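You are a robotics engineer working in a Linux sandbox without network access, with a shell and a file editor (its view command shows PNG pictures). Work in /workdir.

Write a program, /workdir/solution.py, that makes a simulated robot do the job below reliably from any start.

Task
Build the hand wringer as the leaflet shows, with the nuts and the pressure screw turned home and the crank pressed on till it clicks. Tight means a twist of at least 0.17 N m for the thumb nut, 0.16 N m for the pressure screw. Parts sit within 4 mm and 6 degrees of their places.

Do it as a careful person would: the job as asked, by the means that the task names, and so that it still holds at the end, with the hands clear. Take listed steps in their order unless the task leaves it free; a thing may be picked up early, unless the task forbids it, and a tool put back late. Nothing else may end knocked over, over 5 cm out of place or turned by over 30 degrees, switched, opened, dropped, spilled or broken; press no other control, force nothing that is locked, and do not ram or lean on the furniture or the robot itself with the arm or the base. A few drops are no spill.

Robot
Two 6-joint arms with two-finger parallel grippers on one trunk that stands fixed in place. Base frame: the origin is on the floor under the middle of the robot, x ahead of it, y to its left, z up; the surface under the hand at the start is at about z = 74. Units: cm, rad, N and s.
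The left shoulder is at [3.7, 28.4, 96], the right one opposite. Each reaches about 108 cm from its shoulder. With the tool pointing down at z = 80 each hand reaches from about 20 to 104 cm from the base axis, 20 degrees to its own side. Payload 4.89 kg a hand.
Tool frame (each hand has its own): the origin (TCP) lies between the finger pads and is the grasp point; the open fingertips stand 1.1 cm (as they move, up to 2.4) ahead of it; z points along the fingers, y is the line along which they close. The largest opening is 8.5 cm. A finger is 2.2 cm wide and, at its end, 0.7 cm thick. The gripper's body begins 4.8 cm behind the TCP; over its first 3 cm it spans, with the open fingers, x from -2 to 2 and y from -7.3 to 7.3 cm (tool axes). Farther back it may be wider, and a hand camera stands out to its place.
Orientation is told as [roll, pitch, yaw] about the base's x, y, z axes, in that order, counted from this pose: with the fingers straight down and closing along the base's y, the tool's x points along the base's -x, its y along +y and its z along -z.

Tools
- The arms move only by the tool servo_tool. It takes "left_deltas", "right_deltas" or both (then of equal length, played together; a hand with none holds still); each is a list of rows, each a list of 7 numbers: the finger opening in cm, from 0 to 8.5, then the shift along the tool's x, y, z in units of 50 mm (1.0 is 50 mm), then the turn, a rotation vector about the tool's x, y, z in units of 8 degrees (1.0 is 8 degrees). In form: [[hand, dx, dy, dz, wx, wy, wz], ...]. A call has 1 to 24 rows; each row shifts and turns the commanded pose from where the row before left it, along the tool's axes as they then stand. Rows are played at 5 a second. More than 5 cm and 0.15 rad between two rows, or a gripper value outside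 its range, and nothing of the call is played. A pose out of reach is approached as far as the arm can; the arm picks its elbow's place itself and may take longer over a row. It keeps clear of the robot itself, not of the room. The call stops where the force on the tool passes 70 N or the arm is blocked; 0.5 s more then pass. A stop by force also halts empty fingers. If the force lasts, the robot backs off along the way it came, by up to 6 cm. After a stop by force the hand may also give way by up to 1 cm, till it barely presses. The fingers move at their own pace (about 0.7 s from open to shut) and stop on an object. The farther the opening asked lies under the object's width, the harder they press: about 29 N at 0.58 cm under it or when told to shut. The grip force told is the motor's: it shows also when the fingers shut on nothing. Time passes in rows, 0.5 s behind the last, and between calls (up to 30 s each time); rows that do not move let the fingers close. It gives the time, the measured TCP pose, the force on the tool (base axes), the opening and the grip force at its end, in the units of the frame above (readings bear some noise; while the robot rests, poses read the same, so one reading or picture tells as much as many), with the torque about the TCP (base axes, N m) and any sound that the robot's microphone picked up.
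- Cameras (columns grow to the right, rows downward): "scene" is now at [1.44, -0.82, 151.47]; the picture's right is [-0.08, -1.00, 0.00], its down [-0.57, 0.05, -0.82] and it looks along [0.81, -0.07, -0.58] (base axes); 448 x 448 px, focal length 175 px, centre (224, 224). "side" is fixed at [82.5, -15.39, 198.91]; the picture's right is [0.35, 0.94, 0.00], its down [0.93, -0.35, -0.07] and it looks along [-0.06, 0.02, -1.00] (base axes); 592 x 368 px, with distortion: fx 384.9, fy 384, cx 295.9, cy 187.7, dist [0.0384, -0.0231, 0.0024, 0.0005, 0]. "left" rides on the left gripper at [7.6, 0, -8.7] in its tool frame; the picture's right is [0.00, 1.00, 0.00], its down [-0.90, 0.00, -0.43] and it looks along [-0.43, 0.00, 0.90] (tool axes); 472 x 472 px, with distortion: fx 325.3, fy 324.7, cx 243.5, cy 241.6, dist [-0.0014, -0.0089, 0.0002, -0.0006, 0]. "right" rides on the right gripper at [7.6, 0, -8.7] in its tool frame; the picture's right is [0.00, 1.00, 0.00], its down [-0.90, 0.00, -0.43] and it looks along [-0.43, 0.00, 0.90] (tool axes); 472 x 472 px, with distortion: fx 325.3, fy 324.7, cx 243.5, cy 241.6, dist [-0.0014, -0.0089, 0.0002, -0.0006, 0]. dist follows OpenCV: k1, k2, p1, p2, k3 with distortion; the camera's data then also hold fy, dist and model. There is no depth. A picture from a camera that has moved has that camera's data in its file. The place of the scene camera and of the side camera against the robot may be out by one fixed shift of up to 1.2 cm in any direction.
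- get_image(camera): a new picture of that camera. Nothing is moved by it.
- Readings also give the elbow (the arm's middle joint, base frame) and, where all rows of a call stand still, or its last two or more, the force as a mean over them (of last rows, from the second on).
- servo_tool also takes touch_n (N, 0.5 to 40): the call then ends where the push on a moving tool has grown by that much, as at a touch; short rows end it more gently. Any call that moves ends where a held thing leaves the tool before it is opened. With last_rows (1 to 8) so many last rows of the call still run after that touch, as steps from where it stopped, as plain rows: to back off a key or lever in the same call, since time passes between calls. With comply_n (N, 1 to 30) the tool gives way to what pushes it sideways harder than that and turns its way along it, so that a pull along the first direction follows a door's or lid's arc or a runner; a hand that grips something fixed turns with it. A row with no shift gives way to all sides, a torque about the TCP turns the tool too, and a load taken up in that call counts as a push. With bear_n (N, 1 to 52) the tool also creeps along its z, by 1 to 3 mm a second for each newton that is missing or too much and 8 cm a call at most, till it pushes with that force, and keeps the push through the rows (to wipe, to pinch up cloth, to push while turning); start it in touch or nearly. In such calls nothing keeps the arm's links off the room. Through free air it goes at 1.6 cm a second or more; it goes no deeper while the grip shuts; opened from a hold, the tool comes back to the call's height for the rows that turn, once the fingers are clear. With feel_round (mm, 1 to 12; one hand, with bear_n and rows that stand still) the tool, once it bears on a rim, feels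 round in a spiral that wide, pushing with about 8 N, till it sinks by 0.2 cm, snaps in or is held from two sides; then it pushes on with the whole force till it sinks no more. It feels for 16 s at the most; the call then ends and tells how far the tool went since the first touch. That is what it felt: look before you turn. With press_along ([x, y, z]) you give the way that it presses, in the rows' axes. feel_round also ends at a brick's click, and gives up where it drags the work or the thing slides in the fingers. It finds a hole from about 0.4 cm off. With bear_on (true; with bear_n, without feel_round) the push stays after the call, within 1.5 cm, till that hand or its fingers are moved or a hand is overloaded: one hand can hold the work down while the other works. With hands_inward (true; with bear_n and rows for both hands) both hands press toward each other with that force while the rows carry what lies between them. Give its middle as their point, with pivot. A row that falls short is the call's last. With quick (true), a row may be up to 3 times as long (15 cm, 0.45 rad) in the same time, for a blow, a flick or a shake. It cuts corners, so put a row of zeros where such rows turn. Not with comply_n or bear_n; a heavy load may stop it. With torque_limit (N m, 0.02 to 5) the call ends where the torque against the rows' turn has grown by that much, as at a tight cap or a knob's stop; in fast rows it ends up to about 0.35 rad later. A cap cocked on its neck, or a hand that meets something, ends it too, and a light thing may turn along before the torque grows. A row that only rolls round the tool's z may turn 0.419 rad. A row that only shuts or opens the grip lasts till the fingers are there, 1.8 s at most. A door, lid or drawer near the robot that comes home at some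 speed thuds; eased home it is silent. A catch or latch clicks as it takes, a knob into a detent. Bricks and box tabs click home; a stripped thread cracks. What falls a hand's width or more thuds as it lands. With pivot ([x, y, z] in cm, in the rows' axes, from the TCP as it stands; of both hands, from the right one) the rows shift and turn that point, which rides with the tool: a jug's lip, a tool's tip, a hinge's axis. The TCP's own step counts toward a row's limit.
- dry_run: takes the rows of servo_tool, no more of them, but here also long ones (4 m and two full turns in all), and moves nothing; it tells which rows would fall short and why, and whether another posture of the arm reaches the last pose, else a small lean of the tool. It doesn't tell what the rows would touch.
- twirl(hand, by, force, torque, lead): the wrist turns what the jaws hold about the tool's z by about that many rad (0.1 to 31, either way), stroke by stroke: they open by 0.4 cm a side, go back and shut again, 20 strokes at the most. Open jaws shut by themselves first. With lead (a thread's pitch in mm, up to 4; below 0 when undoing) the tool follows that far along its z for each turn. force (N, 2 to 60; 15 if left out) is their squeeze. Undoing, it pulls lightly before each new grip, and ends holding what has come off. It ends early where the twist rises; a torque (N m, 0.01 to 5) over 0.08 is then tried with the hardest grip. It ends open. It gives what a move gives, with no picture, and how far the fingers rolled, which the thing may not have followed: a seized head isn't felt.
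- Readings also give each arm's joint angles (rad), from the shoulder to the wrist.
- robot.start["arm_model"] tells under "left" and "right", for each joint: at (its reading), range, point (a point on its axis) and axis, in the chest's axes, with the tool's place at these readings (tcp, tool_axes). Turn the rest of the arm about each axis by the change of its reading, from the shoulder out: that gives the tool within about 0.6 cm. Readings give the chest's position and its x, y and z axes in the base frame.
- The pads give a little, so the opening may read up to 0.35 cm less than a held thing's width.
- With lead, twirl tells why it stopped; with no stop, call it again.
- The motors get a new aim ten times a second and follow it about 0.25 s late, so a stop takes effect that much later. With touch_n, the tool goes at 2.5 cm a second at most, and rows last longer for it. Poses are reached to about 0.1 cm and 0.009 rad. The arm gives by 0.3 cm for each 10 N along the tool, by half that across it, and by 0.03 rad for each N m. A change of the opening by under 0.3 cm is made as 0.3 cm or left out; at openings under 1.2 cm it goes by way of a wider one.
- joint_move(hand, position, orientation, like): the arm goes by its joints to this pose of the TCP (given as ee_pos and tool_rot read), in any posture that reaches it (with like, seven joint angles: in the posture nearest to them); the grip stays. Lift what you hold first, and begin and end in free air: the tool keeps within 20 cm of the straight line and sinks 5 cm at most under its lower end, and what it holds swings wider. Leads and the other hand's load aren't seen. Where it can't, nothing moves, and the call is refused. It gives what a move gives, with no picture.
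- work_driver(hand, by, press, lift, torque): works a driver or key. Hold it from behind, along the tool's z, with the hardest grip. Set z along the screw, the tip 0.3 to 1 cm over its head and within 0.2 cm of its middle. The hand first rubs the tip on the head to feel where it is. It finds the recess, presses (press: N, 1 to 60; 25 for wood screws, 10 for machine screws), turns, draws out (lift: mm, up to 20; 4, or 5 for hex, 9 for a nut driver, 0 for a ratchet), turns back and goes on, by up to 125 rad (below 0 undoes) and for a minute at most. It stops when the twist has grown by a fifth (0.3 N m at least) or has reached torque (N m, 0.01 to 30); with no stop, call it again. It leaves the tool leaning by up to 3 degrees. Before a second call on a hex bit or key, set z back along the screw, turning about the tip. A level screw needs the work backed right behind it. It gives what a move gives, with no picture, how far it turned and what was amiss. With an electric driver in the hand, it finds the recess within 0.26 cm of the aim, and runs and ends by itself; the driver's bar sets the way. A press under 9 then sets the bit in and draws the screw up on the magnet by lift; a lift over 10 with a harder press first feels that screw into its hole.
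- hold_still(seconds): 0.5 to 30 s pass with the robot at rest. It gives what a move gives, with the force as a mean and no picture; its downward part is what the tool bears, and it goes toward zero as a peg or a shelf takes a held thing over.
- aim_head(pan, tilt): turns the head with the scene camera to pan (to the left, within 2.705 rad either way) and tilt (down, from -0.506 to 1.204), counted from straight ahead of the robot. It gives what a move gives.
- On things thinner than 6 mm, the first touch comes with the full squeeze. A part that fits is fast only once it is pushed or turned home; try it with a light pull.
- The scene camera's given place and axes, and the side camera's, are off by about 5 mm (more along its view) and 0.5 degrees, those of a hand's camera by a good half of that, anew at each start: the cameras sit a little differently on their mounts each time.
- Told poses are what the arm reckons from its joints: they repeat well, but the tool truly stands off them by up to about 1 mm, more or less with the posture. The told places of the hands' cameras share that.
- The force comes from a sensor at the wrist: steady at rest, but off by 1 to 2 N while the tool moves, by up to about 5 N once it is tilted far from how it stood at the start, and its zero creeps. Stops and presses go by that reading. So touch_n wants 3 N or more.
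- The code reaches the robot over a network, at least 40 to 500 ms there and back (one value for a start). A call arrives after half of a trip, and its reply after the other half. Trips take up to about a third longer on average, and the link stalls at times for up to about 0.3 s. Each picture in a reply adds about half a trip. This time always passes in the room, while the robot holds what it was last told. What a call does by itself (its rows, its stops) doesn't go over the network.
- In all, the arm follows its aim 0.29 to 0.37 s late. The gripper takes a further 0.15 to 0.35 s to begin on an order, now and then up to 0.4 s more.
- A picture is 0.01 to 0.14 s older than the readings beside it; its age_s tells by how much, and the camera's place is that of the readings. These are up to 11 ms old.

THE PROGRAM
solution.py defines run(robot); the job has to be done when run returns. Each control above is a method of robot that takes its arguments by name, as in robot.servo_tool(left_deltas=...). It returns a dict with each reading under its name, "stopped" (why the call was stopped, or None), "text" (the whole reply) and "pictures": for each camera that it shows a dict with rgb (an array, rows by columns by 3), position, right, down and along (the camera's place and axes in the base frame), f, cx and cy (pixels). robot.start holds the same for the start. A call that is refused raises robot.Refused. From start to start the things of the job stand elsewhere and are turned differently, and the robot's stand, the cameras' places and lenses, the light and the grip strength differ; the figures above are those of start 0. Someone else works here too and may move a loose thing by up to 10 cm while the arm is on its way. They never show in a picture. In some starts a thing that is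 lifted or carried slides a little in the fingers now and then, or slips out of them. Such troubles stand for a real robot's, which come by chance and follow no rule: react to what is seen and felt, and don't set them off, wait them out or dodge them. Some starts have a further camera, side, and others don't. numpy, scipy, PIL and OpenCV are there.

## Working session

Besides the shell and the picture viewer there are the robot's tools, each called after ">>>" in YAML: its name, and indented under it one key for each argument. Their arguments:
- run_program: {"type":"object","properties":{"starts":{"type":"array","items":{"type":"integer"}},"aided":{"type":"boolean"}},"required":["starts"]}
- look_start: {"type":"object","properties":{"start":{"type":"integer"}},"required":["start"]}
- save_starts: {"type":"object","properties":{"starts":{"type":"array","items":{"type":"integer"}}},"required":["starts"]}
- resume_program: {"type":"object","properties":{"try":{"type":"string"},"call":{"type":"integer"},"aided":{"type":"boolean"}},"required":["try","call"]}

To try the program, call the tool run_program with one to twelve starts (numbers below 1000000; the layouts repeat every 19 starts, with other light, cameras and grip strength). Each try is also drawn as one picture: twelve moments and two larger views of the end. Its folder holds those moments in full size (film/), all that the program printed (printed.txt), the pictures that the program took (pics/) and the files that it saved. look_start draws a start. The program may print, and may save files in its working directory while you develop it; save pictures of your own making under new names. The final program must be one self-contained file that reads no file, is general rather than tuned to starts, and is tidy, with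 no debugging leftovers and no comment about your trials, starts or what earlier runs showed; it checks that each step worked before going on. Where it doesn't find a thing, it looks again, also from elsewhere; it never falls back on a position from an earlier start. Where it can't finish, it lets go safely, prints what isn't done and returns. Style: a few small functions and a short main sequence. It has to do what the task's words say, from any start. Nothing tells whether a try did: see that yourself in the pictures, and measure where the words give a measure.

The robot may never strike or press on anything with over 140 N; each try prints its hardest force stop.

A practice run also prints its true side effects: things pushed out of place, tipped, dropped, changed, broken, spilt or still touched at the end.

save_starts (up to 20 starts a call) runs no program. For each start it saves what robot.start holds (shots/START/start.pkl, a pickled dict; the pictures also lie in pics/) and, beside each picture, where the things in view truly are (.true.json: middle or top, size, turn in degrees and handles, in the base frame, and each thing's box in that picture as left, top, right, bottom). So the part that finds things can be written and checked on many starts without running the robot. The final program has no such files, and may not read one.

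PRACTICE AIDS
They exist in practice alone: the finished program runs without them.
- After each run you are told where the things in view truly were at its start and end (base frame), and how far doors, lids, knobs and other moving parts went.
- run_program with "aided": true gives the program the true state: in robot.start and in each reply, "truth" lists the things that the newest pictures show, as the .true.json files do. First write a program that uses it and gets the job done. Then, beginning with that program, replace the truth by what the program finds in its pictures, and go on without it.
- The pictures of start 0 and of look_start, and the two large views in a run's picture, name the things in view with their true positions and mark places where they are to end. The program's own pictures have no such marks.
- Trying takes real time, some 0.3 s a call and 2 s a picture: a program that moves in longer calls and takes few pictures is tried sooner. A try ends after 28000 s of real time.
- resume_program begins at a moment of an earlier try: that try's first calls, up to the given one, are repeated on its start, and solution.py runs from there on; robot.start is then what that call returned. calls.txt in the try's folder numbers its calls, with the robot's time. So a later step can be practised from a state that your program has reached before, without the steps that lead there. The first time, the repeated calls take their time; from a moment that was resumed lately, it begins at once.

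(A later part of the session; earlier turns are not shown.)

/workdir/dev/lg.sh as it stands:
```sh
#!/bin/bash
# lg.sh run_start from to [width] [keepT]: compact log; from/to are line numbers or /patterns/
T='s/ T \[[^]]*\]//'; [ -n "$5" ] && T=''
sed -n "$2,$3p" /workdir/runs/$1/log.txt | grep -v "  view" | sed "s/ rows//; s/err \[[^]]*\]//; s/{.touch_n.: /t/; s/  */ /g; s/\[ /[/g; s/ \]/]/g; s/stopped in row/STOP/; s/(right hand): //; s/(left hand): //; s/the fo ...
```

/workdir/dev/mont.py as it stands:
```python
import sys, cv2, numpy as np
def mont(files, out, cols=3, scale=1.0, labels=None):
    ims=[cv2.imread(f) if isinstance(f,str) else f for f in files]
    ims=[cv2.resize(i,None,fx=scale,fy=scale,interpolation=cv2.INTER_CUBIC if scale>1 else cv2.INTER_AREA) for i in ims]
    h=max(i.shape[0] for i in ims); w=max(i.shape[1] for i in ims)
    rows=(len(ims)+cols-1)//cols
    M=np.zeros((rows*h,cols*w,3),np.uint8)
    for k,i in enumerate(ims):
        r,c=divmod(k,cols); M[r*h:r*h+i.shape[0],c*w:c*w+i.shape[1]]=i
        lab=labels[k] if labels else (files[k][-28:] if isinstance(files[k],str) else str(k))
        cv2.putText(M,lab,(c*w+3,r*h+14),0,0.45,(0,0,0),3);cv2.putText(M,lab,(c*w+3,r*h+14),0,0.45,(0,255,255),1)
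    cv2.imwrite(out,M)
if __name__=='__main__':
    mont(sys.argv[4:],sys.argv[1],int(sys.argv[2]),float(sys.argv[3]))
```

>>> run_program:
  starts: [26,29,30,33,35,36,19,21,25,27,34,37]
  aided: true

```text
start 26: the program ran to its end; ended at 3225 s after 1323 calls; force stops 0; side effects: none; picture: runs/032_start26/film.png
truly, at the start (base frame, cm): wringer frame middle [74.3, 2.2, 84.9], turned -88.0 degrees; drip pan middle [56.0, -27.0, 74.9], turned 2.0 degrees; bronze bearing middle [60.3, -7.5, 74.9], turned -86.0 degrees; bronze bearing middle [54.9, -18.3, 74.9], turned 138.0 degrees; middle bearing middle [47.1, -8.4, 75.9], turned -88.0 degrees; middle bearing middle [49.2, 8.5, 75.9], turned -98.0 degrees; top bearing middle [53.8, 2.9, 75.1], turned -80.0 degrees; top bearing middle [48.3, -13.6, 75.1], turned 113.0 degrees; drive roller middle [66.6, 22.2, 76.7], turned 88.0 degrees; top roller middle [65.7, 29.3, 76.7], turned -92.0 degrees; leaf spring middle [67.2, 53.1, 75.6], turned 146.0 degrees; thrust cup middle [49.0, -3.3, 74.7], turned -119.0 degrees; top bridge middle [69.7, 37.6, 75.0], turned -1.0 degrees; feed board middle [61.2, -37.4, 74.5], turned 3.0 degrees; feed board middle [59.2, -50.8, 74.5], turned 174.0 degrees; thumb nut middle [46.2, 20.2, 74.7], turned -100.0 degrees
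truly, at the end (base frame, cm): wringer frame middle [67.0, 2.3, 84.9], turned -88.0 degrees; drip pan middle [67.1, 2.3, 76.5], turned 92.0 degrees; bronze bearing middle [67.4, -8.9, 81.9], turned -88.0 degrees; bronze bearing middle [66.5, 13.5, 81.9], turned 92.0 degrees; middle bearing middle [67.4, -8.9, 84.7], turned -88.0 degrees; middle bearing middle [66.5, 13.5, 84.8], turned -88.0 degrees; top bearing middle [67.4, -8.9, 87.8], turned -88.0 degrees; top bearing middle [66.5, 13.5, 87.8], turned 93.0 degrees; drive roller middle [67.0, 1.2, 82.8], turned 3.0 degrees; top roller middle [67.1, 2.3, 86.7], turned -179.0 degrees; leaf spring middle [66.9, 2.4, 90.0], turned 92.0 degrees; thrust cup middle [66.9, 2.4, 91.7], turned -112.0 degrees; top bridge middle [66.9, 2.4, 94.2], turned -88.0 degrees; feed board middle [61.2, -37.4, 74.5], turned 3.0 degrees; feed board middle [59.2, -50.8, 74.5], turned 174.0 degrees; thumb nut middle [66.5, 26.1, 75.3], turned -155.0 degrees
Trouble: the drip pan isn't where it was.
Trouble: the drip pan slipped out of the fingers.
Trouble: the bronze bearing doesn't come to rest where it should.
Trouble: the bronze bearing doesn't come to rest where it should.
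Trouble: the thumb nut slipped out of the fingers.
Trouble: no hand can get at the thumb nut.
Trouble: no hand can get at the thumb nut.
Trouble: the thumb nut isn't where it was.
Trouble: the thumb nut isn't where it was.
Trouble: no hand can get at the thumb nut.
Trouble: the thumb nut isn't where it was.
Trouble: the thumb nut isn't where it was.
NOT DONE thumb nut
steps 18 time 3224.9 cpu 2463

start 29: the program ran to its end; ended at 481 s after 229 calls; force stops 0; side effects: wr pan is still touched; picture: runs/032_start29/film.png
truly, at the start (base frame, cm): wringer frame middle [88.6, -5.7, 84.9], turned -90.0 degrees; drip pan middle [69.7, -37.5, 74.9], turned -4.0 degrees; bronze bearing middle [75.1, 1.5, 74.9], turned -50.0 degrees; bronze bearing middle [77.0, -27.2, 74.9], turned -114.0 degrees; middle bearing middle [69.6, -30.0, 75.9], turned 43.0 degrees; middle bearing middle [63.1, 6.0, 75.9], turned -106.0 degrees; top bearing middle [65.8, -9.9, 75.1], turned -77.0 degrees; top bearing middle [62.7, -26.7, 75.1], turned 66.0 degrees; drive roller middle [81.0, 12.8, 76.7], turned 90.0 degrees; top roller middle [79.8, 19.9, 76.7], turned -90.0 degrees; leaf spring middle [82.5, 41.4, 75.6], turned -2.0 degrees; thrust cup middle [69.1, -5.2, 74.7], turned -82.0 degrees; top bridge middle [72.1, 31.6, 75.0], turned 1.0 degrees; feed board middle [77.8, -45.5, 74.5], turned 0.0 degrees; feed board middle [81.2, -56.3, 74.5], turned -1.0 degrees; thumb nut middle [76.2, -6.9, 74.7], turned 164.0 degrees
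truly, at the end (base frame, cm): wringer frame middle [88.6, -5.7, 84.9], turned -90.0 degrees; drip pan middle [55.3, -19.4, 95.6], turned 171.0 degrees; bronze bearing middle [75.1, 1.5, 74.9], turned -50.0 degrees; bronze bearing middle [77.0, -27.2, 74.9], turned -114.0 degrees; middle bearing middle [69.6, -30.0, 75.9], turned 43.0 degrees; middle bearing middle [63.1, 6.0, 75.9], turned -106.0 degrees; top bearing middle [65.8, -9.9, 75.1], turned -77.0 degrees; top bearing middle [62.7, -26.7, 75.1], turned 66.0 degrees; drive roller middle [81.0, 12.8, 76.7], turned 90.0 degrees; top roller middle [79.8, 19.9, 76.7], turned -90.0 degrees; leaf spring middle [82.5, 41.4, 75.6], turned -2.0 degrees; thrust cup middle [69.1, -5.2, 74.7], turned -82.0 degrees; top bridge middle [72.1, 31.6, 75.0], turned 1.0 degrees; feed board middle [77.8, -45.5, 74.5], turned 0.0 degrees; feed board middle [81.2, -56.3, 74.5], turned -1.0 degrees; thumb nut middle [76.2, -6.9, 74.7], turned 164.0 degrees
Trouble: the drip pan isn't where it was.
Trouble: the fingers missed the drip pan.
Trouble: the drip pan couldn't be put down.
Trouble: the drip pan couldn't be put down.
Trouble: the drip pan couldn't be put down.
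Trouble: the drip pan couldn't be put down.
Trouble: the drip pan couldn't be put down.
Trouble: the drip pan couldn't be put down.
NOT DONE drip pan
steps 3 time 481.1 cpu 103

start 30: the program ran to its end; ended at 2257 s after 810 calls; force stops 1, the hardest at 74 N; side effects: none; picture: runs/032_start30/film.png
truly, at the start (base frame, cm): wringer frame middle [71.2, -12.6, 84.9], turned -89.0 degrees; drip pan middle [57.7, -47.3, 74.9], turned -170.0 degrees; bronze bearing middle [56.5, -16.7, 74.9], turned -177.0 degrees; bronze bearing middle [57.5, -8.1, 74.9], turned 90.0 degrees; middle bearing middle [58.6, -24.5, 75.9], turned -123.0 degrees; middle bearing middle [51.7, -15.1, 75.9], turned -5.0 degrees; top bearing middle [45.6, -12.5, 75.1], turned -68.0 degrees; top bearing middle [48.2, -25.0, 75.1], turned -170.0 degrees; drive roller middle [64.3, 6.3, 76.7], turned 88.0 degrees; top roller middle [63.3, 13.4, 76.7], turned -92.0 degrees; leaf spring middle [63.9, 41.4, 75.6], turned 25.0 degrees; thrust cup middle [56.7, -35.9, 74.7], turned -141.0 degrees; top bridge middle [64.3, 21.8, 75.0], turned 1.0 degrees; feed board middle [69.5, -68.7, 74.5], turned 16.0 degrees; feed board middle [59.8, -56.5, 74.5], turned 180.0 degrees; thumb nut middle [46.2, -3.1, 74.7], turned -159.0 degrees
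truly, at the end (base frame, cm): wringer frame middle [71.2, -12.6, 84.9], turned -89.0 degrees; drip pan middle [71.3, -12.5, 76.5], turned -89.0 degrees; bronze bearing middle [71.1, -1.4, 81.9], turned -89.0 degrees; bronze bearing middle [71.4, -23.8, 81.9], turned 91.0 degrees; middle bearing middle [71.4, -23.8, 84.7], turned -89.0 degrees; middle bearing middle [71.1, -1.4, 84.7], turned 91.0 degrees; top bearing middle [71.1, -1.4, 87.7], turned -89.0 degrees; top bearing middle [71.4, -23.8, 87.7], turned -89.0 degrees; drive roller middle [71.2, -13.7, 82.8], turned 1.0 degrees; top roller middle [71.2, -12.6, 86.6], turned 1.0 degrees; leaf spring middle [71.3, -12.6, 89.9], turned -90.0 degrees; thrust cup middle [71.2, -12.6, 91.6], turned -134.0 degrees; top bridge middle [71.3, -12.6, 94.2], turned 91.0 degrees; feed board middle [65.2, -12.7, 82.8], turned 91.0 degrees; feed board middle [77.3, -12.6, 82.8], turned -89.0 degrees; thumb nut middle [68.7, -1.4, 95.1], turned -153.0 degrees
Trouble: the bronze bearing doesn't come to rest where it should.
Trouble: the middle bearing slipped out of the fingers.
steps 25 time 2256.9 cpu 137

start 33: the program ran to its end; ended at 2424 s after 908 calls; force stops 0; side effects: none; picture: runs/032_start33/film.png
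truly, at the start (base frame, cm): wringer frame middle [86.8, -6.8, 84.9], turned -85.0 degrees; drip pan middle [70.5, -38.9, 74.9], turned 7.0 degrees; bronze bearing middle [73.7, 5.6, 74.9], turned -88.0 degrees; bronze bearing middle [69.7, -29.2, 74.9], turned -135.0 degrees; middle bearing middle [62.8, -31.1, 75.9], turned 116.0 degrees; middle bearing middle [64.8, -3.4, 75.9], turned -75.0 degrees; top bearing middle [73.5, -1.9, 75.1], turned -67.0 degrees; top bearing middle [68.6, -14.4, 75.1], turned -154.0 degrees; drive roller middle [80.1, 12.0, 76.7], turned 90.0 degrees; top roller middle [78.8, 19.1, 76.7], turned -90.0 degrees; leaf spring middle [76.3, 38.3, 75.6], turned -13.0 degrees; thrust cup middle [70.5, -8.3, 74.7], turned 164.0 degrees; top bridge middle [76.2, 27.9, 75.0], turned 0.0 degrees; feed board middle [76.6, -47.0, 74.5], turned 3.0 degrees; feed board middle [92.6, -62.8, 74.5], turned 139.0 degrees; thumb nut middle [62.6, -10.6, 74.7], turned 168.0 degrees
truly, at the end (base frame, cm): wringer frame middle [71.7, -12.5, 84.9], turned -85.0 degrees; drip pan middle [71.8, -12.4, 76.5], turned -85.0 degrees; bronze bearing middle [70.7, -1.3, 81.9], turned 95.0 degrees; bronze bearing middle [72.7, -23.7, 81.9], turned 95.0 degrees; middle bearing middle [70.7, -1.4, 84.7], turned 95.0 degrees; middle bearing middle [72.7, -23.7, 84.7], turned -85.0 degrees; top bearing middle [70.7, -1.4, 87.9], turned -85.0 degrees; top bearing middle [72.7, -23.7, 87.8], turned -85.0 degrees; drive roller middle [71.8, -13.6, 82.8], turned 5.0 degrees; top roller middle [71.9, -12.4, 86.6], turned 5.0 degrees; leaf spring middle [71.7, -12.6, 90.0], turned -85.0 degrees; thrust cup middle [71.7, -12.5, 91.7], turned 169.0 degrees; top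 bridge middle [71.8, -12.5, 94.2], turned -85.0 degrees; feed board middle [77.8, -12.0, 82.8], turned 95.0 degrees; feed board middle [65.7, -13.1, 82.8], turned -85.0 degrees; thumb nut middle [73.2, -1.1, 95.1], turned 166.0 degrees
Trouble: the thumb nut slipped out of the fingers.
steps 25 time 2423.9 cpu 135

start 35: the program ran to its end; ended at 2139 s after 821 calls; force stops 0; side effects: none; picture: runs/032_start35/film.png
truly, at the start (base frame, cm): wringer frame middle [80.0, -13.7, 84.9], turned -90.0 degrees; drip pan middle [60.2, -40.2, 74.9], turned 6.0 degrees; bronze bearing middle [61.6, -0.9, 74.9], turned 171.0 degrees; bronze bearing middle [61.7, -30.7, 74.9], turned -18.0 degrees; middle bearing middle [56.3, -8.9, 75.9], turned 87.0 degrees; middle bearing middle [54.7, -0.2, 75.9], turned 174.0 degrees; top bearing middle [66.0, -11.4, 75.1], turned 79.0 degrees; top bearing middle [56.8, -57.9, 75.1], turned 155.0 degrees; drive roller middle [72.0, 7.1, 76.7], turned 94.0 degrees; top roller middle [70.3, 14.1, 76.7], turned -86.0 degrees; leaf spring middle [74.6, 34.3, 75.6], turned -12.0 degrees; thrust cup middle [75.5, -43.1, 74.7], turned -92.0 degrees; top bridge middle [67.8, 23.2, 75.0], turned 0.0 degrees; feed board middle [66.3, -50.1, 74.5], turned 1.0 degrees; feed board middle [71.8, -70.0, 74.5], turned 154.0 degrees; thumb nut middle [59.5, -16.6, 74.7], turned 36.0 degrees
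truly, at the end (base frame, cm): wringer frame middle [72.8, -13.8, 84.9], turned -90.0 degrees; drip pan middle [72.9, -13.9, 76.5], turned 90.0 degrees; bronze bearing middle [72.8, -2.6, 81.9], turned 90.0 degrees; bronze bearing middle [72.8, -25.0, 81.9], turned -90.0 degrees; middle bearing middle [72.8, -25.0, 84.7], turned 90.0 degrees; middle bearing middle [72.8, -2.6, 84.7], turned 90.0 degrees; top bearing middle [72.8, -25.0, 87.7], turned 90.0 degrees; top bearing middle [72.8, -2.6, 87.7], turned -90.0 degrees; drive roller middle [72.8, -15.0, 82.8], turned 0.0 degrees; top roller middle [72.9, -13.9, 86.6], turned -179.0 degrees; leaf spring middle [72.8, -14.0, 89.9], turned -90.0 degrees; thrust cup middle [72.8, -13.9, 91.6], turned -86.0 degrees; top bridge middle [72.7, -13.9, 94.2], turned 90.0 degrees; feed board middle [78.9, -13.9, 82.8], turned 90.0 degrees; feed board middle [66.7, -13.8, 82.8], turned -90.0 degrees; thumb nut middle [70.3, -2.6, 95.1], turned 33.0 degrees
Trouble: the top bearing isn't where it was.
steps 25 time 2138.7 cpu 80

start 36: the program ran to its end; ended at 2164 s after 802 calls; force stops 0; side effects: none; picture: runs/032_start36/film.png
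truly, at the start (base frame, cm): wringer frame middle [81.3, -4.0, 84.9], turned -90.0 degrees; drip pan middle [67.3, -32.0, 74.9], turned -3.0 degrees; bronze bearing middle [70.7, 40.8, 74.9], turned -71.0 degrees; bronze bearing middle [68.0, -8.7, 74.9], turned 21.0 degrees; middle bearing middle [57.4, -11.1, 75.9], turned 112.0 degrees; middle bearing middle [67.3, -1.2, 75.9], turned 63.0 degrees; top bearing middle [59.6, -3.7, 75.1], turned -125.0 degrees; top bearing middle [66.6, -18.6, 75.1], turned 101.0 degrees; drive roller middle [74.1, 17.0, 76.7], turned 90.0 degrees; top roller middle [72.8, 24.0, 76.7], turned -90.0 degrees; leaf spring middle [72.8, 50.3, 75.6], turned 165.0 degrees; thrust cup middle [67.0, -25.9, 74.7], turned -9.0 degrees; top bridge middle [72.8, 33.1, 75.0], turned -1.0 degrees; feed board middle [69.8, -39.7, 74.5], turned 3.0 degrees; feed board middle [75.8, -49.7, 74.5], turned 173.0 degrees; thumb nut middle [62.4, 11.0, 74.7], turned -70.0 degrees
truly, at the end (base frame, cm): wringer frame middle [70.2, -6.1, 84.9], turned -90.0 degrees; drip pan middle [70.3, -6.1, 76.5], turned 90.0 degrees; bronze bearing middle [70.1, 5.1, 81.9], turned -90.0 degrees; bronze bearing middle [70.2, -17.3, 81.9], turned 90.0 degrees; middle bearing middle [70.1, 5.1, 84.7], turned 90.0 degrees; middle bearing middle [70.2, -17.3, 84.7], turned 90.0 degrees; top bearing middle [70.1, 5.1, 87.7], turned -90.0 degrees; top bearing middle [70.2, -17.3, 87.7], turned 90.0 degrees; drive roller middle [70.2, -7.2, 82.8], turned 0.0 degrees; top roller middle [70.3, -6.1, 86.6], turned 0.0 degrees; leaf spring middle [70.2, -6.1, 89.9], turned 90.0 degrees; thrust cup middle [70.3, -6.1, 91.6], turned 6.0 degrees; top bridge middle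 [70.1, -6.0, 94.2], turned -90.0 degrees; feed board middle [76.2, -6.0, 82.8], turned 90.0 degrees; feed board middle [64.1, -6.1, 82.8], turned -90.0 degrees; thumb nut middle [67.7, 5.1, 95.1], turned -84.0 degrees
Trouble: the top bearing isn't where it was.
steps 25 time 2164.4 cpu 76

start 19: the program ran to its end; ended at 2402 s after 846 calls; force stops 0; side effects: none; picture: runs/032_start19/film.png
truly, at the start (base frame, cm): wringer frame middle [87.9, -12.1, 84.9], turned -91.0 degrees; drip pan middle [71.1, -41.9, 74.9], turned 5.0 degrees; bronze bearing middle [73.0, -7.0, 74.9], turned -173.0 degrees; bronze bearing middle [65.8, -24.2, 74.9], turned -106.0 degrees; middle bearing middle [61.4, -5.5, 75.9], turned -72.0 degrees; middle bearing middle [61.9, 2.1, 75.9], turned -150.0 degrees; top bearing middle [72.2, -24.5, 75.1], turned -142.0 degrees; top bearing middle [68.6, -31.4, 75.1], turned 71.0 degrees; drive roller middle [80.9, 7.9, 76.7], turned 92.0 degrees; top roller middle [79.4, 14.9, 76.7], turned -88.0 degrees; leaf spring middle [83.9, 40.6, 75.6], turned 171.0 degrees; thrust cup middle [62.5, -34.6, 74.7], turned -179.0 degrees; top bridge middle [77.0, 25.6, 75.0], turned -4.0 degrees; feed board middle [78.3, -49.4, 74.5], turned -1.0 degrees; feed board middle [82.2, -60.9, 74.5], turned 173.0 degrees; thumb nut middle [67.7, -4.8, 74.7], turned -39.0 degrees
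truly, at the end (base frame, cm): wringer frame middle [72.7, -12.2, 84.9], turned -91.0 degrees; drip pan middle [72.8, -12.1, 76.5], turned -91.0 degrees; bronze bearing middle [72.5, -23.4, 81.9], turned 89.0 degrees; bronze bearing middle [72.9, -1.0, 81.9], turned -91.0 degrees; middle bearing middle [72.5, -23.4, 84.8], turned -91.0 degrees; middle bearing middle [72.9, -1.0, 84.7], turned -91.0 degrees; top bearing middle [72.5, -23.4, 87.9], turned -91.0 degrees; top bearing middle [72.9, -1.0, 87.8], turned 89.0 degrees; drive roller middle [72.7, -13.4, 82.8], turned -1.0 degrees; top roller middle [72.8, -12.3, 86.7], turned 180.0 degrees; leaf spring middle [72.7, -12.2, 90.0], turned -91.0 degrees; thrust cup middle [72.7, -12.2, 91.7], turned -159.0 degrees; top bridge middle [72.6, -12.2, 94.2], turned 89.0 degrees; feed board middle [78.8, -12.4, 82.8], turned 89.0 degrees; feed board middle [66.7, -12.1, 82.8], turned -91.0 degrees; thumb nut middle [75.3, -1.1, 95.1], turned -34.0 degrees
Trouble: the thumb nut isn't where it was.
steps 25 time 2402.3 cpu 92

start 21: the program ran to its end; ended at 1971 s after 730 calls; force stops 0; side effects: none; picture: runs/032_start21/film.png
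truly, at the start (base frame, cm): wringer frame middle [70.7, -18.7, 84.9], turned -88.0 degrees; drip pan middle [94.8, -47.3, 74.9], turned 95.0 degrees; bronze bearing middle [52.3, -17.7, 74.9], turned -20.0 degrees; bronze bearing middle [45.8, -17.3, 74.9], turned -159.0 degrees; middle bearing middle [59.3, -46.8, 75.9], turned -13.0 degrees; middle bearing middle [46.5, 0.1, 75.9], turned 85.0 degrees; top bearing middle [48.2, -9.0, 75.1], turned -83.0 degrees; top bearing middle [50.0, -46.8, 75.1], turned -108.0 degrees; drive roller middle [65.8, 1.2, 76.7], turned 97.0 degrees; top roller middle [63.7, 8.1, 76.7], turned -83.0 degrees; leaf spring middle [62.7, 29.7, 75.6], turned 10.0 degrees; thrust cup middle [82.0, -41.5, 74.7], turned -130.0 degrees; top bridge middle [61.8, 17.9, 75.0], turned -2.0 degrees; feed board middle [64.8, -55.1, 74.5], turned -179.0 degrees; feed board middle [68.7, -66.7, 74.5], turned -23.0 degrees; thumb nut middle [53.8, -10.1, 74.7], turned 64.0 degrees
truly, at the end (base frame, cm): wringer frame middle [70.7, -18.7, 84.9], turned -88.0 degrees; drip pan middle [70.7, -18.8, 76.5], turned -88.0 degrees; bronze bearing middle [71.0, -29.9, 81.9], turned -89.0 degrees; bronze bearing middle [70.4, -7.5, 81.9], turned -89.0 degrees; middle bearing middle [71.0, -29.9, 84.7], turned 92.0 degrees; middle bearing middle [70.4, -7.6, 84.7], turned 91.0 degrees; top bearing middle [70.4, -7.6, 87.7], turned -89.0 degrees; top bearing middle [71.0, -29.9, 87.7], turned -88.0 degrees; drive roller middle [70.7, -19.9, 82.8], turned 2.0 degrees; top roller middle [70.8, -18.9, 86.6], turned -178.0 degrees; leaf spring middle [70.7, -18.7, 89.9], turned -88.0 degrees; thrust cup middle [70.7, -18.7, 91.6], turned -125.0 degrees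; top bridge middle [70.7, -18.7, 94.2], turned 92.0 degrees; feed board middle [76.8, -18.6, 82.8], turned -88.0 degrees; feed board middle [64.7, -18.9, 82.8], turned 92.0 degrees; thumb nut middle [72.9, -7.5, 95.1], turned 44.0 degrees
steps 25 time 1970.9 cpu 112

start 25: the program ran to its end; ended at 2271 s after 869 calls; force stops 0; side effects: none; picture: runs/032_start25/film.png
truly, at the start (base frame, cm): wringer frame middle [77.9, -23.9, 84.9], turned 178.0 degrees; drip pan middle [52.1, -47.4, 74.9], turned 3.0 degrees; bronze bearing middle [41.6, 3.1, 74.9], turned -172.0 degrees; bronze bearing middle [52.1, -28.9, 74.9], turned 69.0 degrees; middle bearing middle [56.5, -9.3, 75.9], turned -147.0 degrees; middle bearing middle [42.8, -12.2, 75.9], turned 173.0 degrees; top bearing middle [58.7, -21.2, 75.1], turned -106.0 degrees; top bearing middle [52.8, -35.0, 75.1], turned -101.0 degrees; drive roller middle [60.8, 1.5, 76.7], turned 90.0 degrees; top roller middle [59.5, 8.6, 76.7], turned -90.0 degrees; leaf spring middle [64.2, 30.0, 75.6], turned 7.0 degrees; thrust cup middle [50.3, -17.1, 74.7], turned -155.0 degrees; top bridge middle [57.8, 18.2, 75.0], turned 0.0 degrees; feed board middle [55.2, -55.3, 74.5], turned 1.0 degrees; feed board middle [56.1, -70.3, 74.5], turned -44.0 degrees; thumb nut middle [42.2, -30.5, 74.7], turned 90.0 degrees
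truly, at the end (base frame, cm): wringer frame middle [76.3, -25.2, 84.9], turned -180.0 degrees; drip pan middle [76.4, -25.2, 76.5], turned 0.0 degrees; bronze bearing middle [87.6, -25.2, 81.9], turned 180.0 degrees; bronze bearing middle [65.1, -25.2, 81.9], turned 180.0 degrees; middle bearing middle [65.1, -25.2, 84.7], turned 0.0 degrees; middle bearing middle [87.5, -25.2, 84.7], turned 180.0 degrees; top bearing middle [65.1, -25.2, 87.8], turned 0.0 degrees; top bearing middle [87.5, -25.2, 87.8], turned 0.0 degrees; drive roller middle [75.2, -25.2, 82.8], turned -90.0 degrees; top roller middle [76.2, -25.1, 86.6], turned -90.0 degrees; leaf spring middle [76.2, -25.1, 90.0], turned 0.0 degrees; thrust cup middle [76.1, -25.0, 91.7], turned -171.0 degrees; top bridge middle [76.2, -25.2, 94.2], turned 0.0 degrees; feed board middle [76.3, -31.3, 82.8], turned 0.0 degrees; feed board middle [76.3, -19.2, 82.8], turned 0.0 degrees; thumb nut middle [65.1, -27.7, 95.1], turned 82.0 degrees
Trouble: the bronze bearing doesn't come to rest where it should.
Trouble: the bronze bearing doesn't come to rest where it should.
Trouble: the thumb nut slipped out of the fingers.
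steps 25 time 2270.7 cpu 190

start 27: the program ran to its end; ended at 2560 s after 945 calls; force stops 5, the hardest at 76 N; side effects: none; picture: runs/032_start27/film.png
truly, at the start (base frame, cm): wringer frame middle [71.6, -22.2, 84.9], turned -177.0 degrees; drip pan middle [46.1, -38.8, 74.9], turned 115.0 degrees; bronze bearing middle [49.9, -4.1, 74.9], turned 94.0 degrees; bronze bearing middle [66.5, -4.3, 74.9], turned -119.0 degrees; middle bearing middle [46.3, -24.6, 75.9], turned -127.0 degrees; middle bearing middle [40.4, -10.1, 75.9], turned -163.0 degrees; top bearing middle [52.6, -12.6, 75.1], turned 7.0 degrees; top bearing middle [56.5, -35.6, 75.1], turned 10.0 degrees; drive roller middle [58.9, 2.4, 76.7], turned 91.0 degrees; top roller middle [57.6, 9.5, 76.7], turned -89.0 degrees; leaf spring middle [59.9, 32.6, 75.6], turned -7.0 degrees; thrust cup middle [81.4, -57.4, 74.7], turned 139.0 degrees; top bridge middle [56.9, 18.7, 75.0], turned 6.0 degrees; feed board middle [58.4, -56.3, 74.5], turned 180.0 degrees; feed board middle [69.8, -68.1, 74.5], turned -159.0 degrees; thumb nut middle [47.6, -10.7, 74.7], turned -12.0 degrees
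truly, at the end (base frame, cm): wringer frame middle [71.6, -22.2, 84.9], turned -177.0 degrees; drip pan middle [71.7, -22.1, 76.5], turned -177.0 degrees; bronze bearing middle [82.9, -21.6, 81.9], turned -177.0 degrees; bronze bearing middle [60.4, -22.8, 81.9], turned -177.0 degrees; middle bearing middle [60.4, -22.8, 84.7], turned 3.0 degrees; middle bearing middle [82.8, -21.6, 84.7], turned -177.0 degrees; top bearing middle [60.4, -22.8, 87.7], turned 3.0 degrees; top bearing middle [82.8, -21.6, 87.8], turned -177.0 degrees; drive roller middle [70.5, -22.2, 82.8], turned -87.0 degrees; top roller middle [71.7, -22.2, 86.6], turned 93.0 degrees; leaf spring middle [71.7, -22.2, 90.0], turned 3.0 degrees; thrust cup middle [71.6, -22.2, 91.7], turned 172.0 degrees; top bridge middle [71.7, -22.2, 94.2], turned 3.0 degrees; feed board middle [71.9, -28.2, 82.8], turned -177.0 degrees; feed board middle [71.3, -16.1, 82.8], turned -177.0 degrees; thumb nut middle [60.6, -25.2, 95.1], turned -61.0 degrees
Trouble: the bronze bearing slipped out of the fingers.
Trouble: the bronze bearing doesn't come to rest where it should.
Trouble: the bronze bearing doesn't come to rest where it should.
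Trouble: the middle bearing doesn't come to rest where it should.
Trouble: the middle bearing doesn't come to rest where it should.
Trouble: the middle bearing doesn't come to rest where it should.
Trouble: the middle bearing doesn't come to rest where it should.
Trouble: the middle bearing doesn't come to rest where it should.
Trouble: the middle bearing doesn't come to rest where it should.
steps 25 time 2559.6 cpu 139

start 34: the program ran to its end; ended at 935 s after 404 calls; force stops 0; side effects: none; picture: runs/032_start34/film.png
truly, at the start (base frame, cm): wringer frame middle [84.4, -14.7, 84.9], turned -93.0 degrees; drip pan middle [64.1, -44.2, 74.9], turned 162.0 degrees; bronze bearing middle [57.7, 2.5, 74.9], turned -86.0 degrees; bronze bearing middle [58.0, -25.7, 74.9], turned 30.0 degrees; middle bearing middle [68.9, -10.2, 75.9], turned -116.0 degrees; middle bearing middle [60.5, -33.0, 75.9], turned -15.0 degrees; top bearing middle [56.4, 10.8, 75.1], turned 72.0 degrees; top bearing middle [70.2, -35.0, 75.1], turned 96.0 degrees; drive roller middle [78.3, 6.4, 76.7], turned 93.0 degrees; top roller middle [76.7, 13.4, 76.7], turned -87.0 degrees; leaf spring middle [74.6, 34.6, 75.6], turned 167.0 degrees; thrust cup middle [57.9, -10.8, 74.7], turned 121.0 degrees; top bridge middle [73.7, 22.7, 75.0], turned -4.0 degrees; feed board middle [105.4, -41.3, 74.5], turned 110.0 degrees; feed board middle [69.8, -54.7, 74.5], turned 3.0 degrees; thumb nut middle [67.4, -2.7, 74.7], turned 72.0 degrees
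truly, at the end (base frame, cm): wringer frame middle [84.4, -14.7, 84.9], turned -93.0 degrees; drip pan middle [64.1, -44.2, 74.9], turned 162.0 degrees; bronze bearing middle [57.7, 2.5, 74.9], turned -86.0 degrees; bronze bearing middle [58.0, -25.7, 74.9], turned 30.0 degrees; middle bearing middle [68.9, -10.2, 75.9], turned -116.0 degrees; middle bearing middle [60.5, -33.0, 75.9], turned -15.0 degrees; top bearing middle [56.4, 10.8, 75.1], turned 72.0 degrees; top bearing middle [70.2, -35.0, 75.1], turned 96.0 degrees; drive roller middle [78.3, 6.4, 76.7], turned 93.0 degrees; top roller middle [76.7, 13.4, 76.7], turned -87.0 degrees; leaf spring middle [74.6, 34.6, 75.6], turned 167.0 degrees; thrust cup middle [57.9, -10.8, 74.7], turned 121.0 degrees; top bridge middle [73.7, 22.7, 75.0], turned -4.0 degrees; feed board middle [105.4, -41.3, 74.5], turned 110.0 degrees; feed board middle [69.8, -54.7, 74.5], turned 3.0 degrees; thumb nut middle [67.4, -2.7, 74.7], turned 72.0 degrees
Trouble: no hand can get at the drip pan.
Trouble: no hand can get at the drip pan.
Trouble: no hand can get at the drip pan.
Trouble: no hand can get at the drip pan.
Trouble: no hand can get at the drip pan.
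Trouble: no hand can get at the drip pan.
Trouble: no hand can get at the drip pan.
Trouble: no hand can get at the drip pan.
NOT DONE drip pan
steps 3 time 934.8 cpu 428

start 37: the program ran to its end; ended at 2159 s after 830 calls; force stops 1, the hardest at 74 N; side effects: none; picture: runs/032_start37/film.png
truly, at the start (base frame, cm): wringer frame middle [68.4, 1.5, 84.9], turned -96.0 degrees; drip pan middle [50.1, -27.7, 74.9], turned -1.0 degrees; bronze bearing middle [46.6, 16.0, 74.9], turned 62.0 degrees; bronze bearing middle [41.8, 2.2, 74.9], turned -18.0 degrees; middle bearing middle [44.9, -5.0, 75.9], turned -172.0 degrees; middle bearing middle [41.0, 8.8, 75.9], turned 2.0 degrees; top bearing middle [52.4, 5.5, 75.1], turned 119.0 degrees; top bearing middle [47.6, -17.0, 75.1], turned -35.0 degrees; drive roller middle [60.2, 22.3, 76.7], turned 89.0 degrees; top roller middle [59.1, 29.4, 76.7], turned -91.0 degrees; leaf spring middle [61.6, 56.6, 75.6], turned 2.0 degrees; thrust cup middle [55.7, -2.5, 74.7], turned 80.0 degrees; top bridge middle [54.4, 41.7, 75.0], turned -13.0 degrees; feed board middle [57.8, -35.5, 74.5], turned 0.0 degrees; feed board middle [61.6, -52.4, 74.5], turned 90.0 degrees; thumb nut middle [41.4, 21.4, 74.7], turned 103.0 degrees
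truly, at the end (base frame, cm): wringer frame middle [67.2, 1.4, 84.9], turned -95.0 degrees; drip pan middle [67.3, 1.3, 76.5], turned 85.0 degrees; bronze bearing middle [68.3, 12.5, 81.9], turned 84.0 degrees; bronze bearing middle [66.2, -9.8, 81.9], turned -95.0 degrees; middle bearing middle [66.2, -9.8, 84.7], turned 85.0 degrees; middle bearing middle [68.3, 12.5, 84.7], turned 85.0 degrees; top bearing middle [68.3, 12.5, 87.8], turned 85.0 degrees; top bearing middle [66.2, -9.8, 87.8], turned -95.0 degrees; drive roller middle [67.1, 0.3, 82.8], turned -5.0 degrees; top roller middle [67.4, 1.5, 86.6], turned 175.0 degrees; leaf spring middle [67.4, 1.4, 90.0], turned -95.0 degrees; thrust cup middle [67.4, 1.3, 91.7], turned 70.0 degrees; top bridge middle [67.2, 1.4, 94.2], turned -95.0 degrees; feed board middle [73.2, 0.9, 82.8], turned 85.0 degrees; feed board middle [61.2, 1.9, 82.8], turned -96.0 degrees; thumb nut middle [70.7, 12.3, 95.1], turned 51.0 degrees
Trouble: the middle bearing doesn't come to rest where it should.
Trouble: the thumb nut slipped out of the fingers.
steps 25 time 2159.2 cpu 75
```

```bash
cd /workdir; for s in 29 34; do echo "== $s"; grep -n "found drip\|=====\|TROUBLE\|search\|close look\|hollow\|handover\|stopover\|sight drip\|carry\|held" runs/032_start$s/log.txt | cut -c1-260 | head -40; done
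```

```text
== 29
1:===== 0 checking the cameras cpu 1
21:===== 1 finding the parts cpu 1
77:found drip pan [ 69.79 -37.63  73.92] [-0.  -0.  -3.9]
177:===== 2 finding the frame's front cpu 41
184:===== 3 drip pan cpu 41
185:carry drip pan right 0 [2.   0.   1.65] [88.72 -7.76 78.42] [179.8   0.   89.9]
188:sight drip pan [-0.094  0.203 -0.035  0.     0.001 -0.001] 0.85 226 [ 69.7  -37.43  73.89] [-0.   0.  -3.9] ends 0.86 55
191:sight drip pan [-0.03  -0.389  0.001  0.     0.     0.008] 0.1 298 [ 69.67 -37.82  73.89] [-0.   0.  -3.5] ends 0.01 74
192:TROUBLE the drip pan isn't where it was 349.1
201:search [ 70. -37.] unclear: []
207:close look True 0.63 426 [ 72.57 -38.47  73.87] [ 0.  -0.1 -3.6] like 0.98 True [(np.float64(0.6), 273, [-0.0, 0.0, -1.0]), (np.float64(0.64), 426, [-0.0, -0.0, 1.0]), (np.float64(0.6), 273, [-0.0, 0.0, -1.0]), (np.float64(0.64), 426, [-0.0, -0.0, 1.0]), (
208:hollow 0.08
209:found drip pan [ 72.56 -38.47  75.67] [-1.8e+02 -1.0e-01 -3.6e+00]
210:handover drip pan right (array([0.  , 0.  , 1.65]), array([0., 1., 0.]), 5.55) 0.2 (array([0.  , 0.  , 1.65]), array([0., 1., 0.]), 5.55) 0.2 [ 56. -20.  96.] [ 46.5  80.1 172.8]
213:sight drip pan [-0.173 -0.147 -0.032  0.    -0.001 -0.003] 0.75 105 [ 72.39 -38.62  75.64] [-1.8e+02 -1.0e-01 -3.8e+00] ends 0.83 26
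216:sight drip pan [ 0.05   0.233 -0.011 -0.    -0.    -0.003] 0.7 152 [ 72.44 -38.39  75.63] [-1.8e+02 -1.0e-01 -4.0e+00] ends 0.78 38
222:held drip pan ([-0.05, -0.07, -0.13, -0.0, 0.01, -0.0], np.float64(0.56)) ([-0.21, -0.07, -0.16, 0.0, 0.01, -0.0], np.float64(0.64)) 
225:sight drip pan [ 0.151 -0.158 -0.175 -0.003  0.004 -0.004] 0.4 263 [ 56.1  -20.44  95.46] [ 44.1  80.3 170.1] ends 0.28 64
230:TROUBLE the fingers missed the drip pan 481.1
231:TROUBLE the drip pan couldn't be put down 481.1
232:TROUBLE the drip pan couldn't be put down 481.1
233:TROUBLE the drip pan couldn't be put down 481.1
234:TROUBLE the drip pan couldn't be put down 481.1
235:TROUBLE the drip pan couldn't be put down 481.1
236:TROUBLE the drip pan couldn't be put down 481.1
== 34
1:===== 0 checking the cameras cpu 1
21:===== 1 finding the parts cpu 1
139:===== 2 finding the frame's front cpu 36
145:===== 3 drip pan cpu 36
154:search [ 85. -16.] unclear: []
165:close look True 0.1 238 [100.17  -9.74  79.49] [-180.     0.   -17.6] like 0.44 False []
174:close look True 0.1 240 [99.   -9.37 79.62] [-180.    0.  -18.] like 0.5 True []
175:hollow 0.02
180:close look True 0.23 247 [ 77.47 -13.17  76.82] [90.   0.  87.1] like 0.01 True []
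190:search [ 93. -24.] unclear: []
196:close look True 0.29 272 [103.73 -36.98  78.17] [-180.    -0.   -69.7] like 0.65 False [(np.float64(0.27), 269, [-0.0, 0.4, -0.9]), (np.float64(0.27), 270, [0.0, -0.5, -0.8]), (np.float64(0.29), 272, [0.0, -0.0, -1.0])]
201:close look False 0.37 377 [108.02 -39.25  79.3 ] [-101.7  -13.7  113.3] like 0.28 True [(np.float64(0.37), 376, [-0.2, 1.0, -0.2]), (np.float64(0.37), 377, [0.2, -1.0, -0.2])]
206:close look False 0.27 248 [103.92 -42.15  80.76] [153.1 -19.5 118.5] like 0.65 True [(np.float64(0.27), 248, [0.3, 0.4, -0.8]), (np.float64(0.27), 247, [-0.3, -0.4, -0.8])]
207:hollow 0.23
216:search [ 93. -37.] unclear: []
222:close look False 0.47 412 [105.14 -43.37  78.03] [100.    0.4 -69.5] like 0.82 True [(np.float64(0.47), 411, [0.0, -1.0, -0.2]), (np.float64(0.47), 412, [-0.0, 1.0, -0.2]), (np.float64(0.26), 409, [-0.0, -0.3, 0.9]), (np.float64(0.3), 251, [-0.0, 0.3, -1.0
223:found drip pan [105.14 -43.37  78.03] [100.    0.4 -69.5]
224:TROUBLE no hand can get at the drip pan 497.0
233:search [105. -43.] unclear: []
239:close look False 0.44 394 [104.94 -43.14  78.06] [-101.4   -0.5  110.6] like 0.77 True [(np.float64(0.43), 393, [-0.0, 1.0, -0.2]), (np.float64(0.44), 394, [0.0, -1.0, -0.2]), (np.float64(0.27), 255, [-0.0, -0.5, -0.9]), (np.float64(0.28), 256, [0.0, 0.5, 
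240:found drip pan [104.94 -43.14  78.06] [-101.4   -0.5  110.6]
241:TROUBLE no hand can get at the drip pan 559.2
250:search [105. -43.] unclear: []
256:close look False 0.38 394 [104.88 -43.06  78.1 ] [-100.5   -0.6  110.6] like 0.83 True [(np.float64(0.4), 276, [0.0, 1.0, 0.2]), (np.float64(0.4), 276, [-0.0, -1.0, 0.2]), (np.float64(0.29), 244, [0.0, 0.5, -0.9]), (np.float64(0.29), 245, [-0.0, -0.5, -0.9
257:found drip pan [104.88 -43.06  78.1 ] [-100.5   -0.6  110.6]
258:TROUBLE no hand can get at the drip pan 622.0
267:search [105. -43.] unclear: []
273:close look False 0.47 409 [105.   -42.99  78.03] [-99.7  -0.4 110.5] like 0.82 True [(np.float64(0.29), 249, [0.0, 0.5, -0.9]), (np.float64(0.29), 250, [-0.0, -0.5, -0.9]), (np.float64(0.47), 348, [0.1, -0.9, -0.4]), (np.float64(0.47), 409, [-0.0, 1.0, -0.
274:found drip pan [105.   -42.99  78.03] [-99.7  -0.4 110.5]
275:TROUBLE no hand can get at the drip pan 683.3
284:search [105. -43.] unclear: []
290:close look False 0.38 410 [104.95 -42.97  78.09] [-98.6  -0.4 110.5] like 0.83 True [(np.float64(0.29), 249, [-0.0, -0.5, -0.9]), (np.float64(0.29), 249, [0.0, 0.5, -0.9]), (np.float64(0.4), 289, [0.0, 1.0, 0.2]), (np.float64(0.4), 289, [-0.0, -1.0, 0.2]),
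291:found drip pan [104.95 -42.97  78.09] [-98.6  -0.4 110.5]
292:TROUBLE no hand can get at the drip pan 745.4
301:search [105. -43.] unclear: []
307:close look False 0.29 250 [106.22 -44.83  77.13] [151.3  -0.7 -69.8] like 0.72 False [(np.float64(0.29), 250, [0.0, 0.5, -0.9]), (np.float64(0.29), 254, [0.0, -0.5, -0.9])]
312:close look False 0.37 394 [104.83 -42.99  78.15] [100.7   0.4 -69.5] like 0.82 True [(np.float64(0.38), 276, [0.0, 1.0, 0.2]), (np.float64(0.38), 276, [-0.0, -1.0, 0.2]), (np.float64(0.3), 245, [-0.0, -0.5, -0.9]), (np.float64(0.3), 246, [0.0, 0.5, -0.9])]
313:found drip pan [104.83 -42.99  78.15] [100.7   0.4 -69.5]
314:TROUBLE no hand can get at the drip pan 820.9
323:search [105. -43.] unclear: []
```

```bash
cd /workdir; sed -n 60,145p runs/032_start34/log.txt | grep -v "view\| rows" | cut -c1-150; dev/lg.sh 032_start29 210 232 220; cat dev/tmp/sv.py; python3 dev/tmp/sv.py /tmp/a.png 032_start34 $(seq 7 30)
```

```text
found frame [ 84.45 -14.83  73.87] [  0.2  -0.1 -92.9]
   merit 0.47
found screw stand [ 87.31 -43.17  73.93] [  0.    0.  125.1]
   merit 0.57
found pressure screw [ 84.47 -36.08  74.82] [ 90.    9.7 127.1]
   merit 0.49
found feed board [105.45 -41.39  73.95] [  0.   -0.  -69.9]
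   merit 0.47
found crank [ 77.41 -31.6   75.09] [-90.   -0.    0.9]
   merit 0.45
=== saved 2 time 245.2
===== 2 finding the frame's front cpu 36
lettering 0.52
=== saved 3 time 267.8
===== 3 drip pan cpu 36
handover drip pan right (array([0. , 0. , 1.65]), array([0., 1., 0.]), 5.55) 0.2 (array([0. , 0. , 1.65]), array([0., 1., 0.]), 5.55) 0.2 [56. -20. 96.] [46.5 80.1 172.8]
 439.3 r 21 at [72.88 -38.42 86.71] F [-0.3 -0.3 -0.5] open 7.00/6.95 grip 0 
sight drip pan [-0.173 -0.147 -0.032 0. -0.001 -0.003] 0.75 105 [72.39 -38.62 75.64] [-1.8e+02 -1.0e-01 -3.8e+00] ends 0.83 26
 445.1 r 15 t6} at [72.69 -38.66 79.25] F [-0.4 -0.5 -0.4] open 7.00/6.95 grip 0 
sight drip pan [0.05 0.233 -0.011 -0. -0. -0.003] 0.7 152 [72.44 -38.39 75.63] [-1.8e+02 -1.0e-01 -4.0e+00] ends 0.78 38
 449.4 r 7 t6} at [72.69 -38.4 76.23] F [0. 0. -0.3] open 7.00/6.95 grip 0 
 451.4 r 3 at [72.7 -38.4 76.26] F [-0.7 -0.2 0.7] open 5.60/4.55 grip 32 
 453.1 r 4 at [72.59 -38.4 80.23] F [-0.4 -0.5 -1.5] open 5.60/4.55 grip 32 
 458.7 r 23 at [56.16 -20.59 95.54] F [1. -3. -4.6] open 5.60/4.55 grip 31 
held drip pan ([-0.05, -0.07, -0.13, -0.0, 0.01, -0.0], (0.56)) ([-0.21, -0.07, -0.16, 0.0, 0.01, -0.0], (0.64)) 
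 466.0 l 22 at [51.05 -13.12 97.95] F [-0.5 0.7 3.3] open 6.91/6.95 grip 0 
sight drip pan [0.151 -0.158 -0.175 -0.003 0.004 -0.004] 0.4 263 [56.1 -20.44 95.46] [44.1 80.3 170.1] ends 0.28 64
 471.6 l 13 t6} at [54.39 -17.97 96.08] F [-2. 0.1 3.] open 6.97/6.95 grip 1 
 477.9 l 3 at [54.39 -17.96 96.09] F [-3.7 0.2 3.3] open 6.88/4.55 grip 34 
 479.8 l 3 at [54.49 -17.99 96.09] F [-0.2 0. 3.] open 7.60/7.58 grip 0 
 481.1 l 2 at [51.72 -14.08 97.57] F [0. -0.5 3.1] open 7.60/7.58 grip 0 
TROUBLE the fingers missed the drip pan 481.1
TROUBLE the drip pan couldn't be put down 481.1
TROUBLE the drip pan couldn't be put down 481.1
"sv.py out run n n n: montage of views (rotated)"
import sys,pickle,cv2,numpy as np
sys.path.insert(0,'/workdir/dev')
from mont import mont
ims=[]
for a in sys.argv[2:]:
    if not a.isdigit(): run=a;continue
    d=pickle.load(open('/workdir/runs/%s/views/%03d.pk'%(run,int(a)),'rb'))
    im=cv2.rotate(d['rgb'][:,:,::-1].copy(),cv2.ROTATE_180);cv2.putText(im,a,(5,20),0,.6,(255,255,255),2);ims.append(im)
n=min(3,len(ims));ims+=[ims[0]*0]*(-len(ims)%n)
cv2.imwrite(sys.argv[1],np.vstack([np.hstack(ims[k:k+n]) for k in range(0,len(ims),n)]))
```

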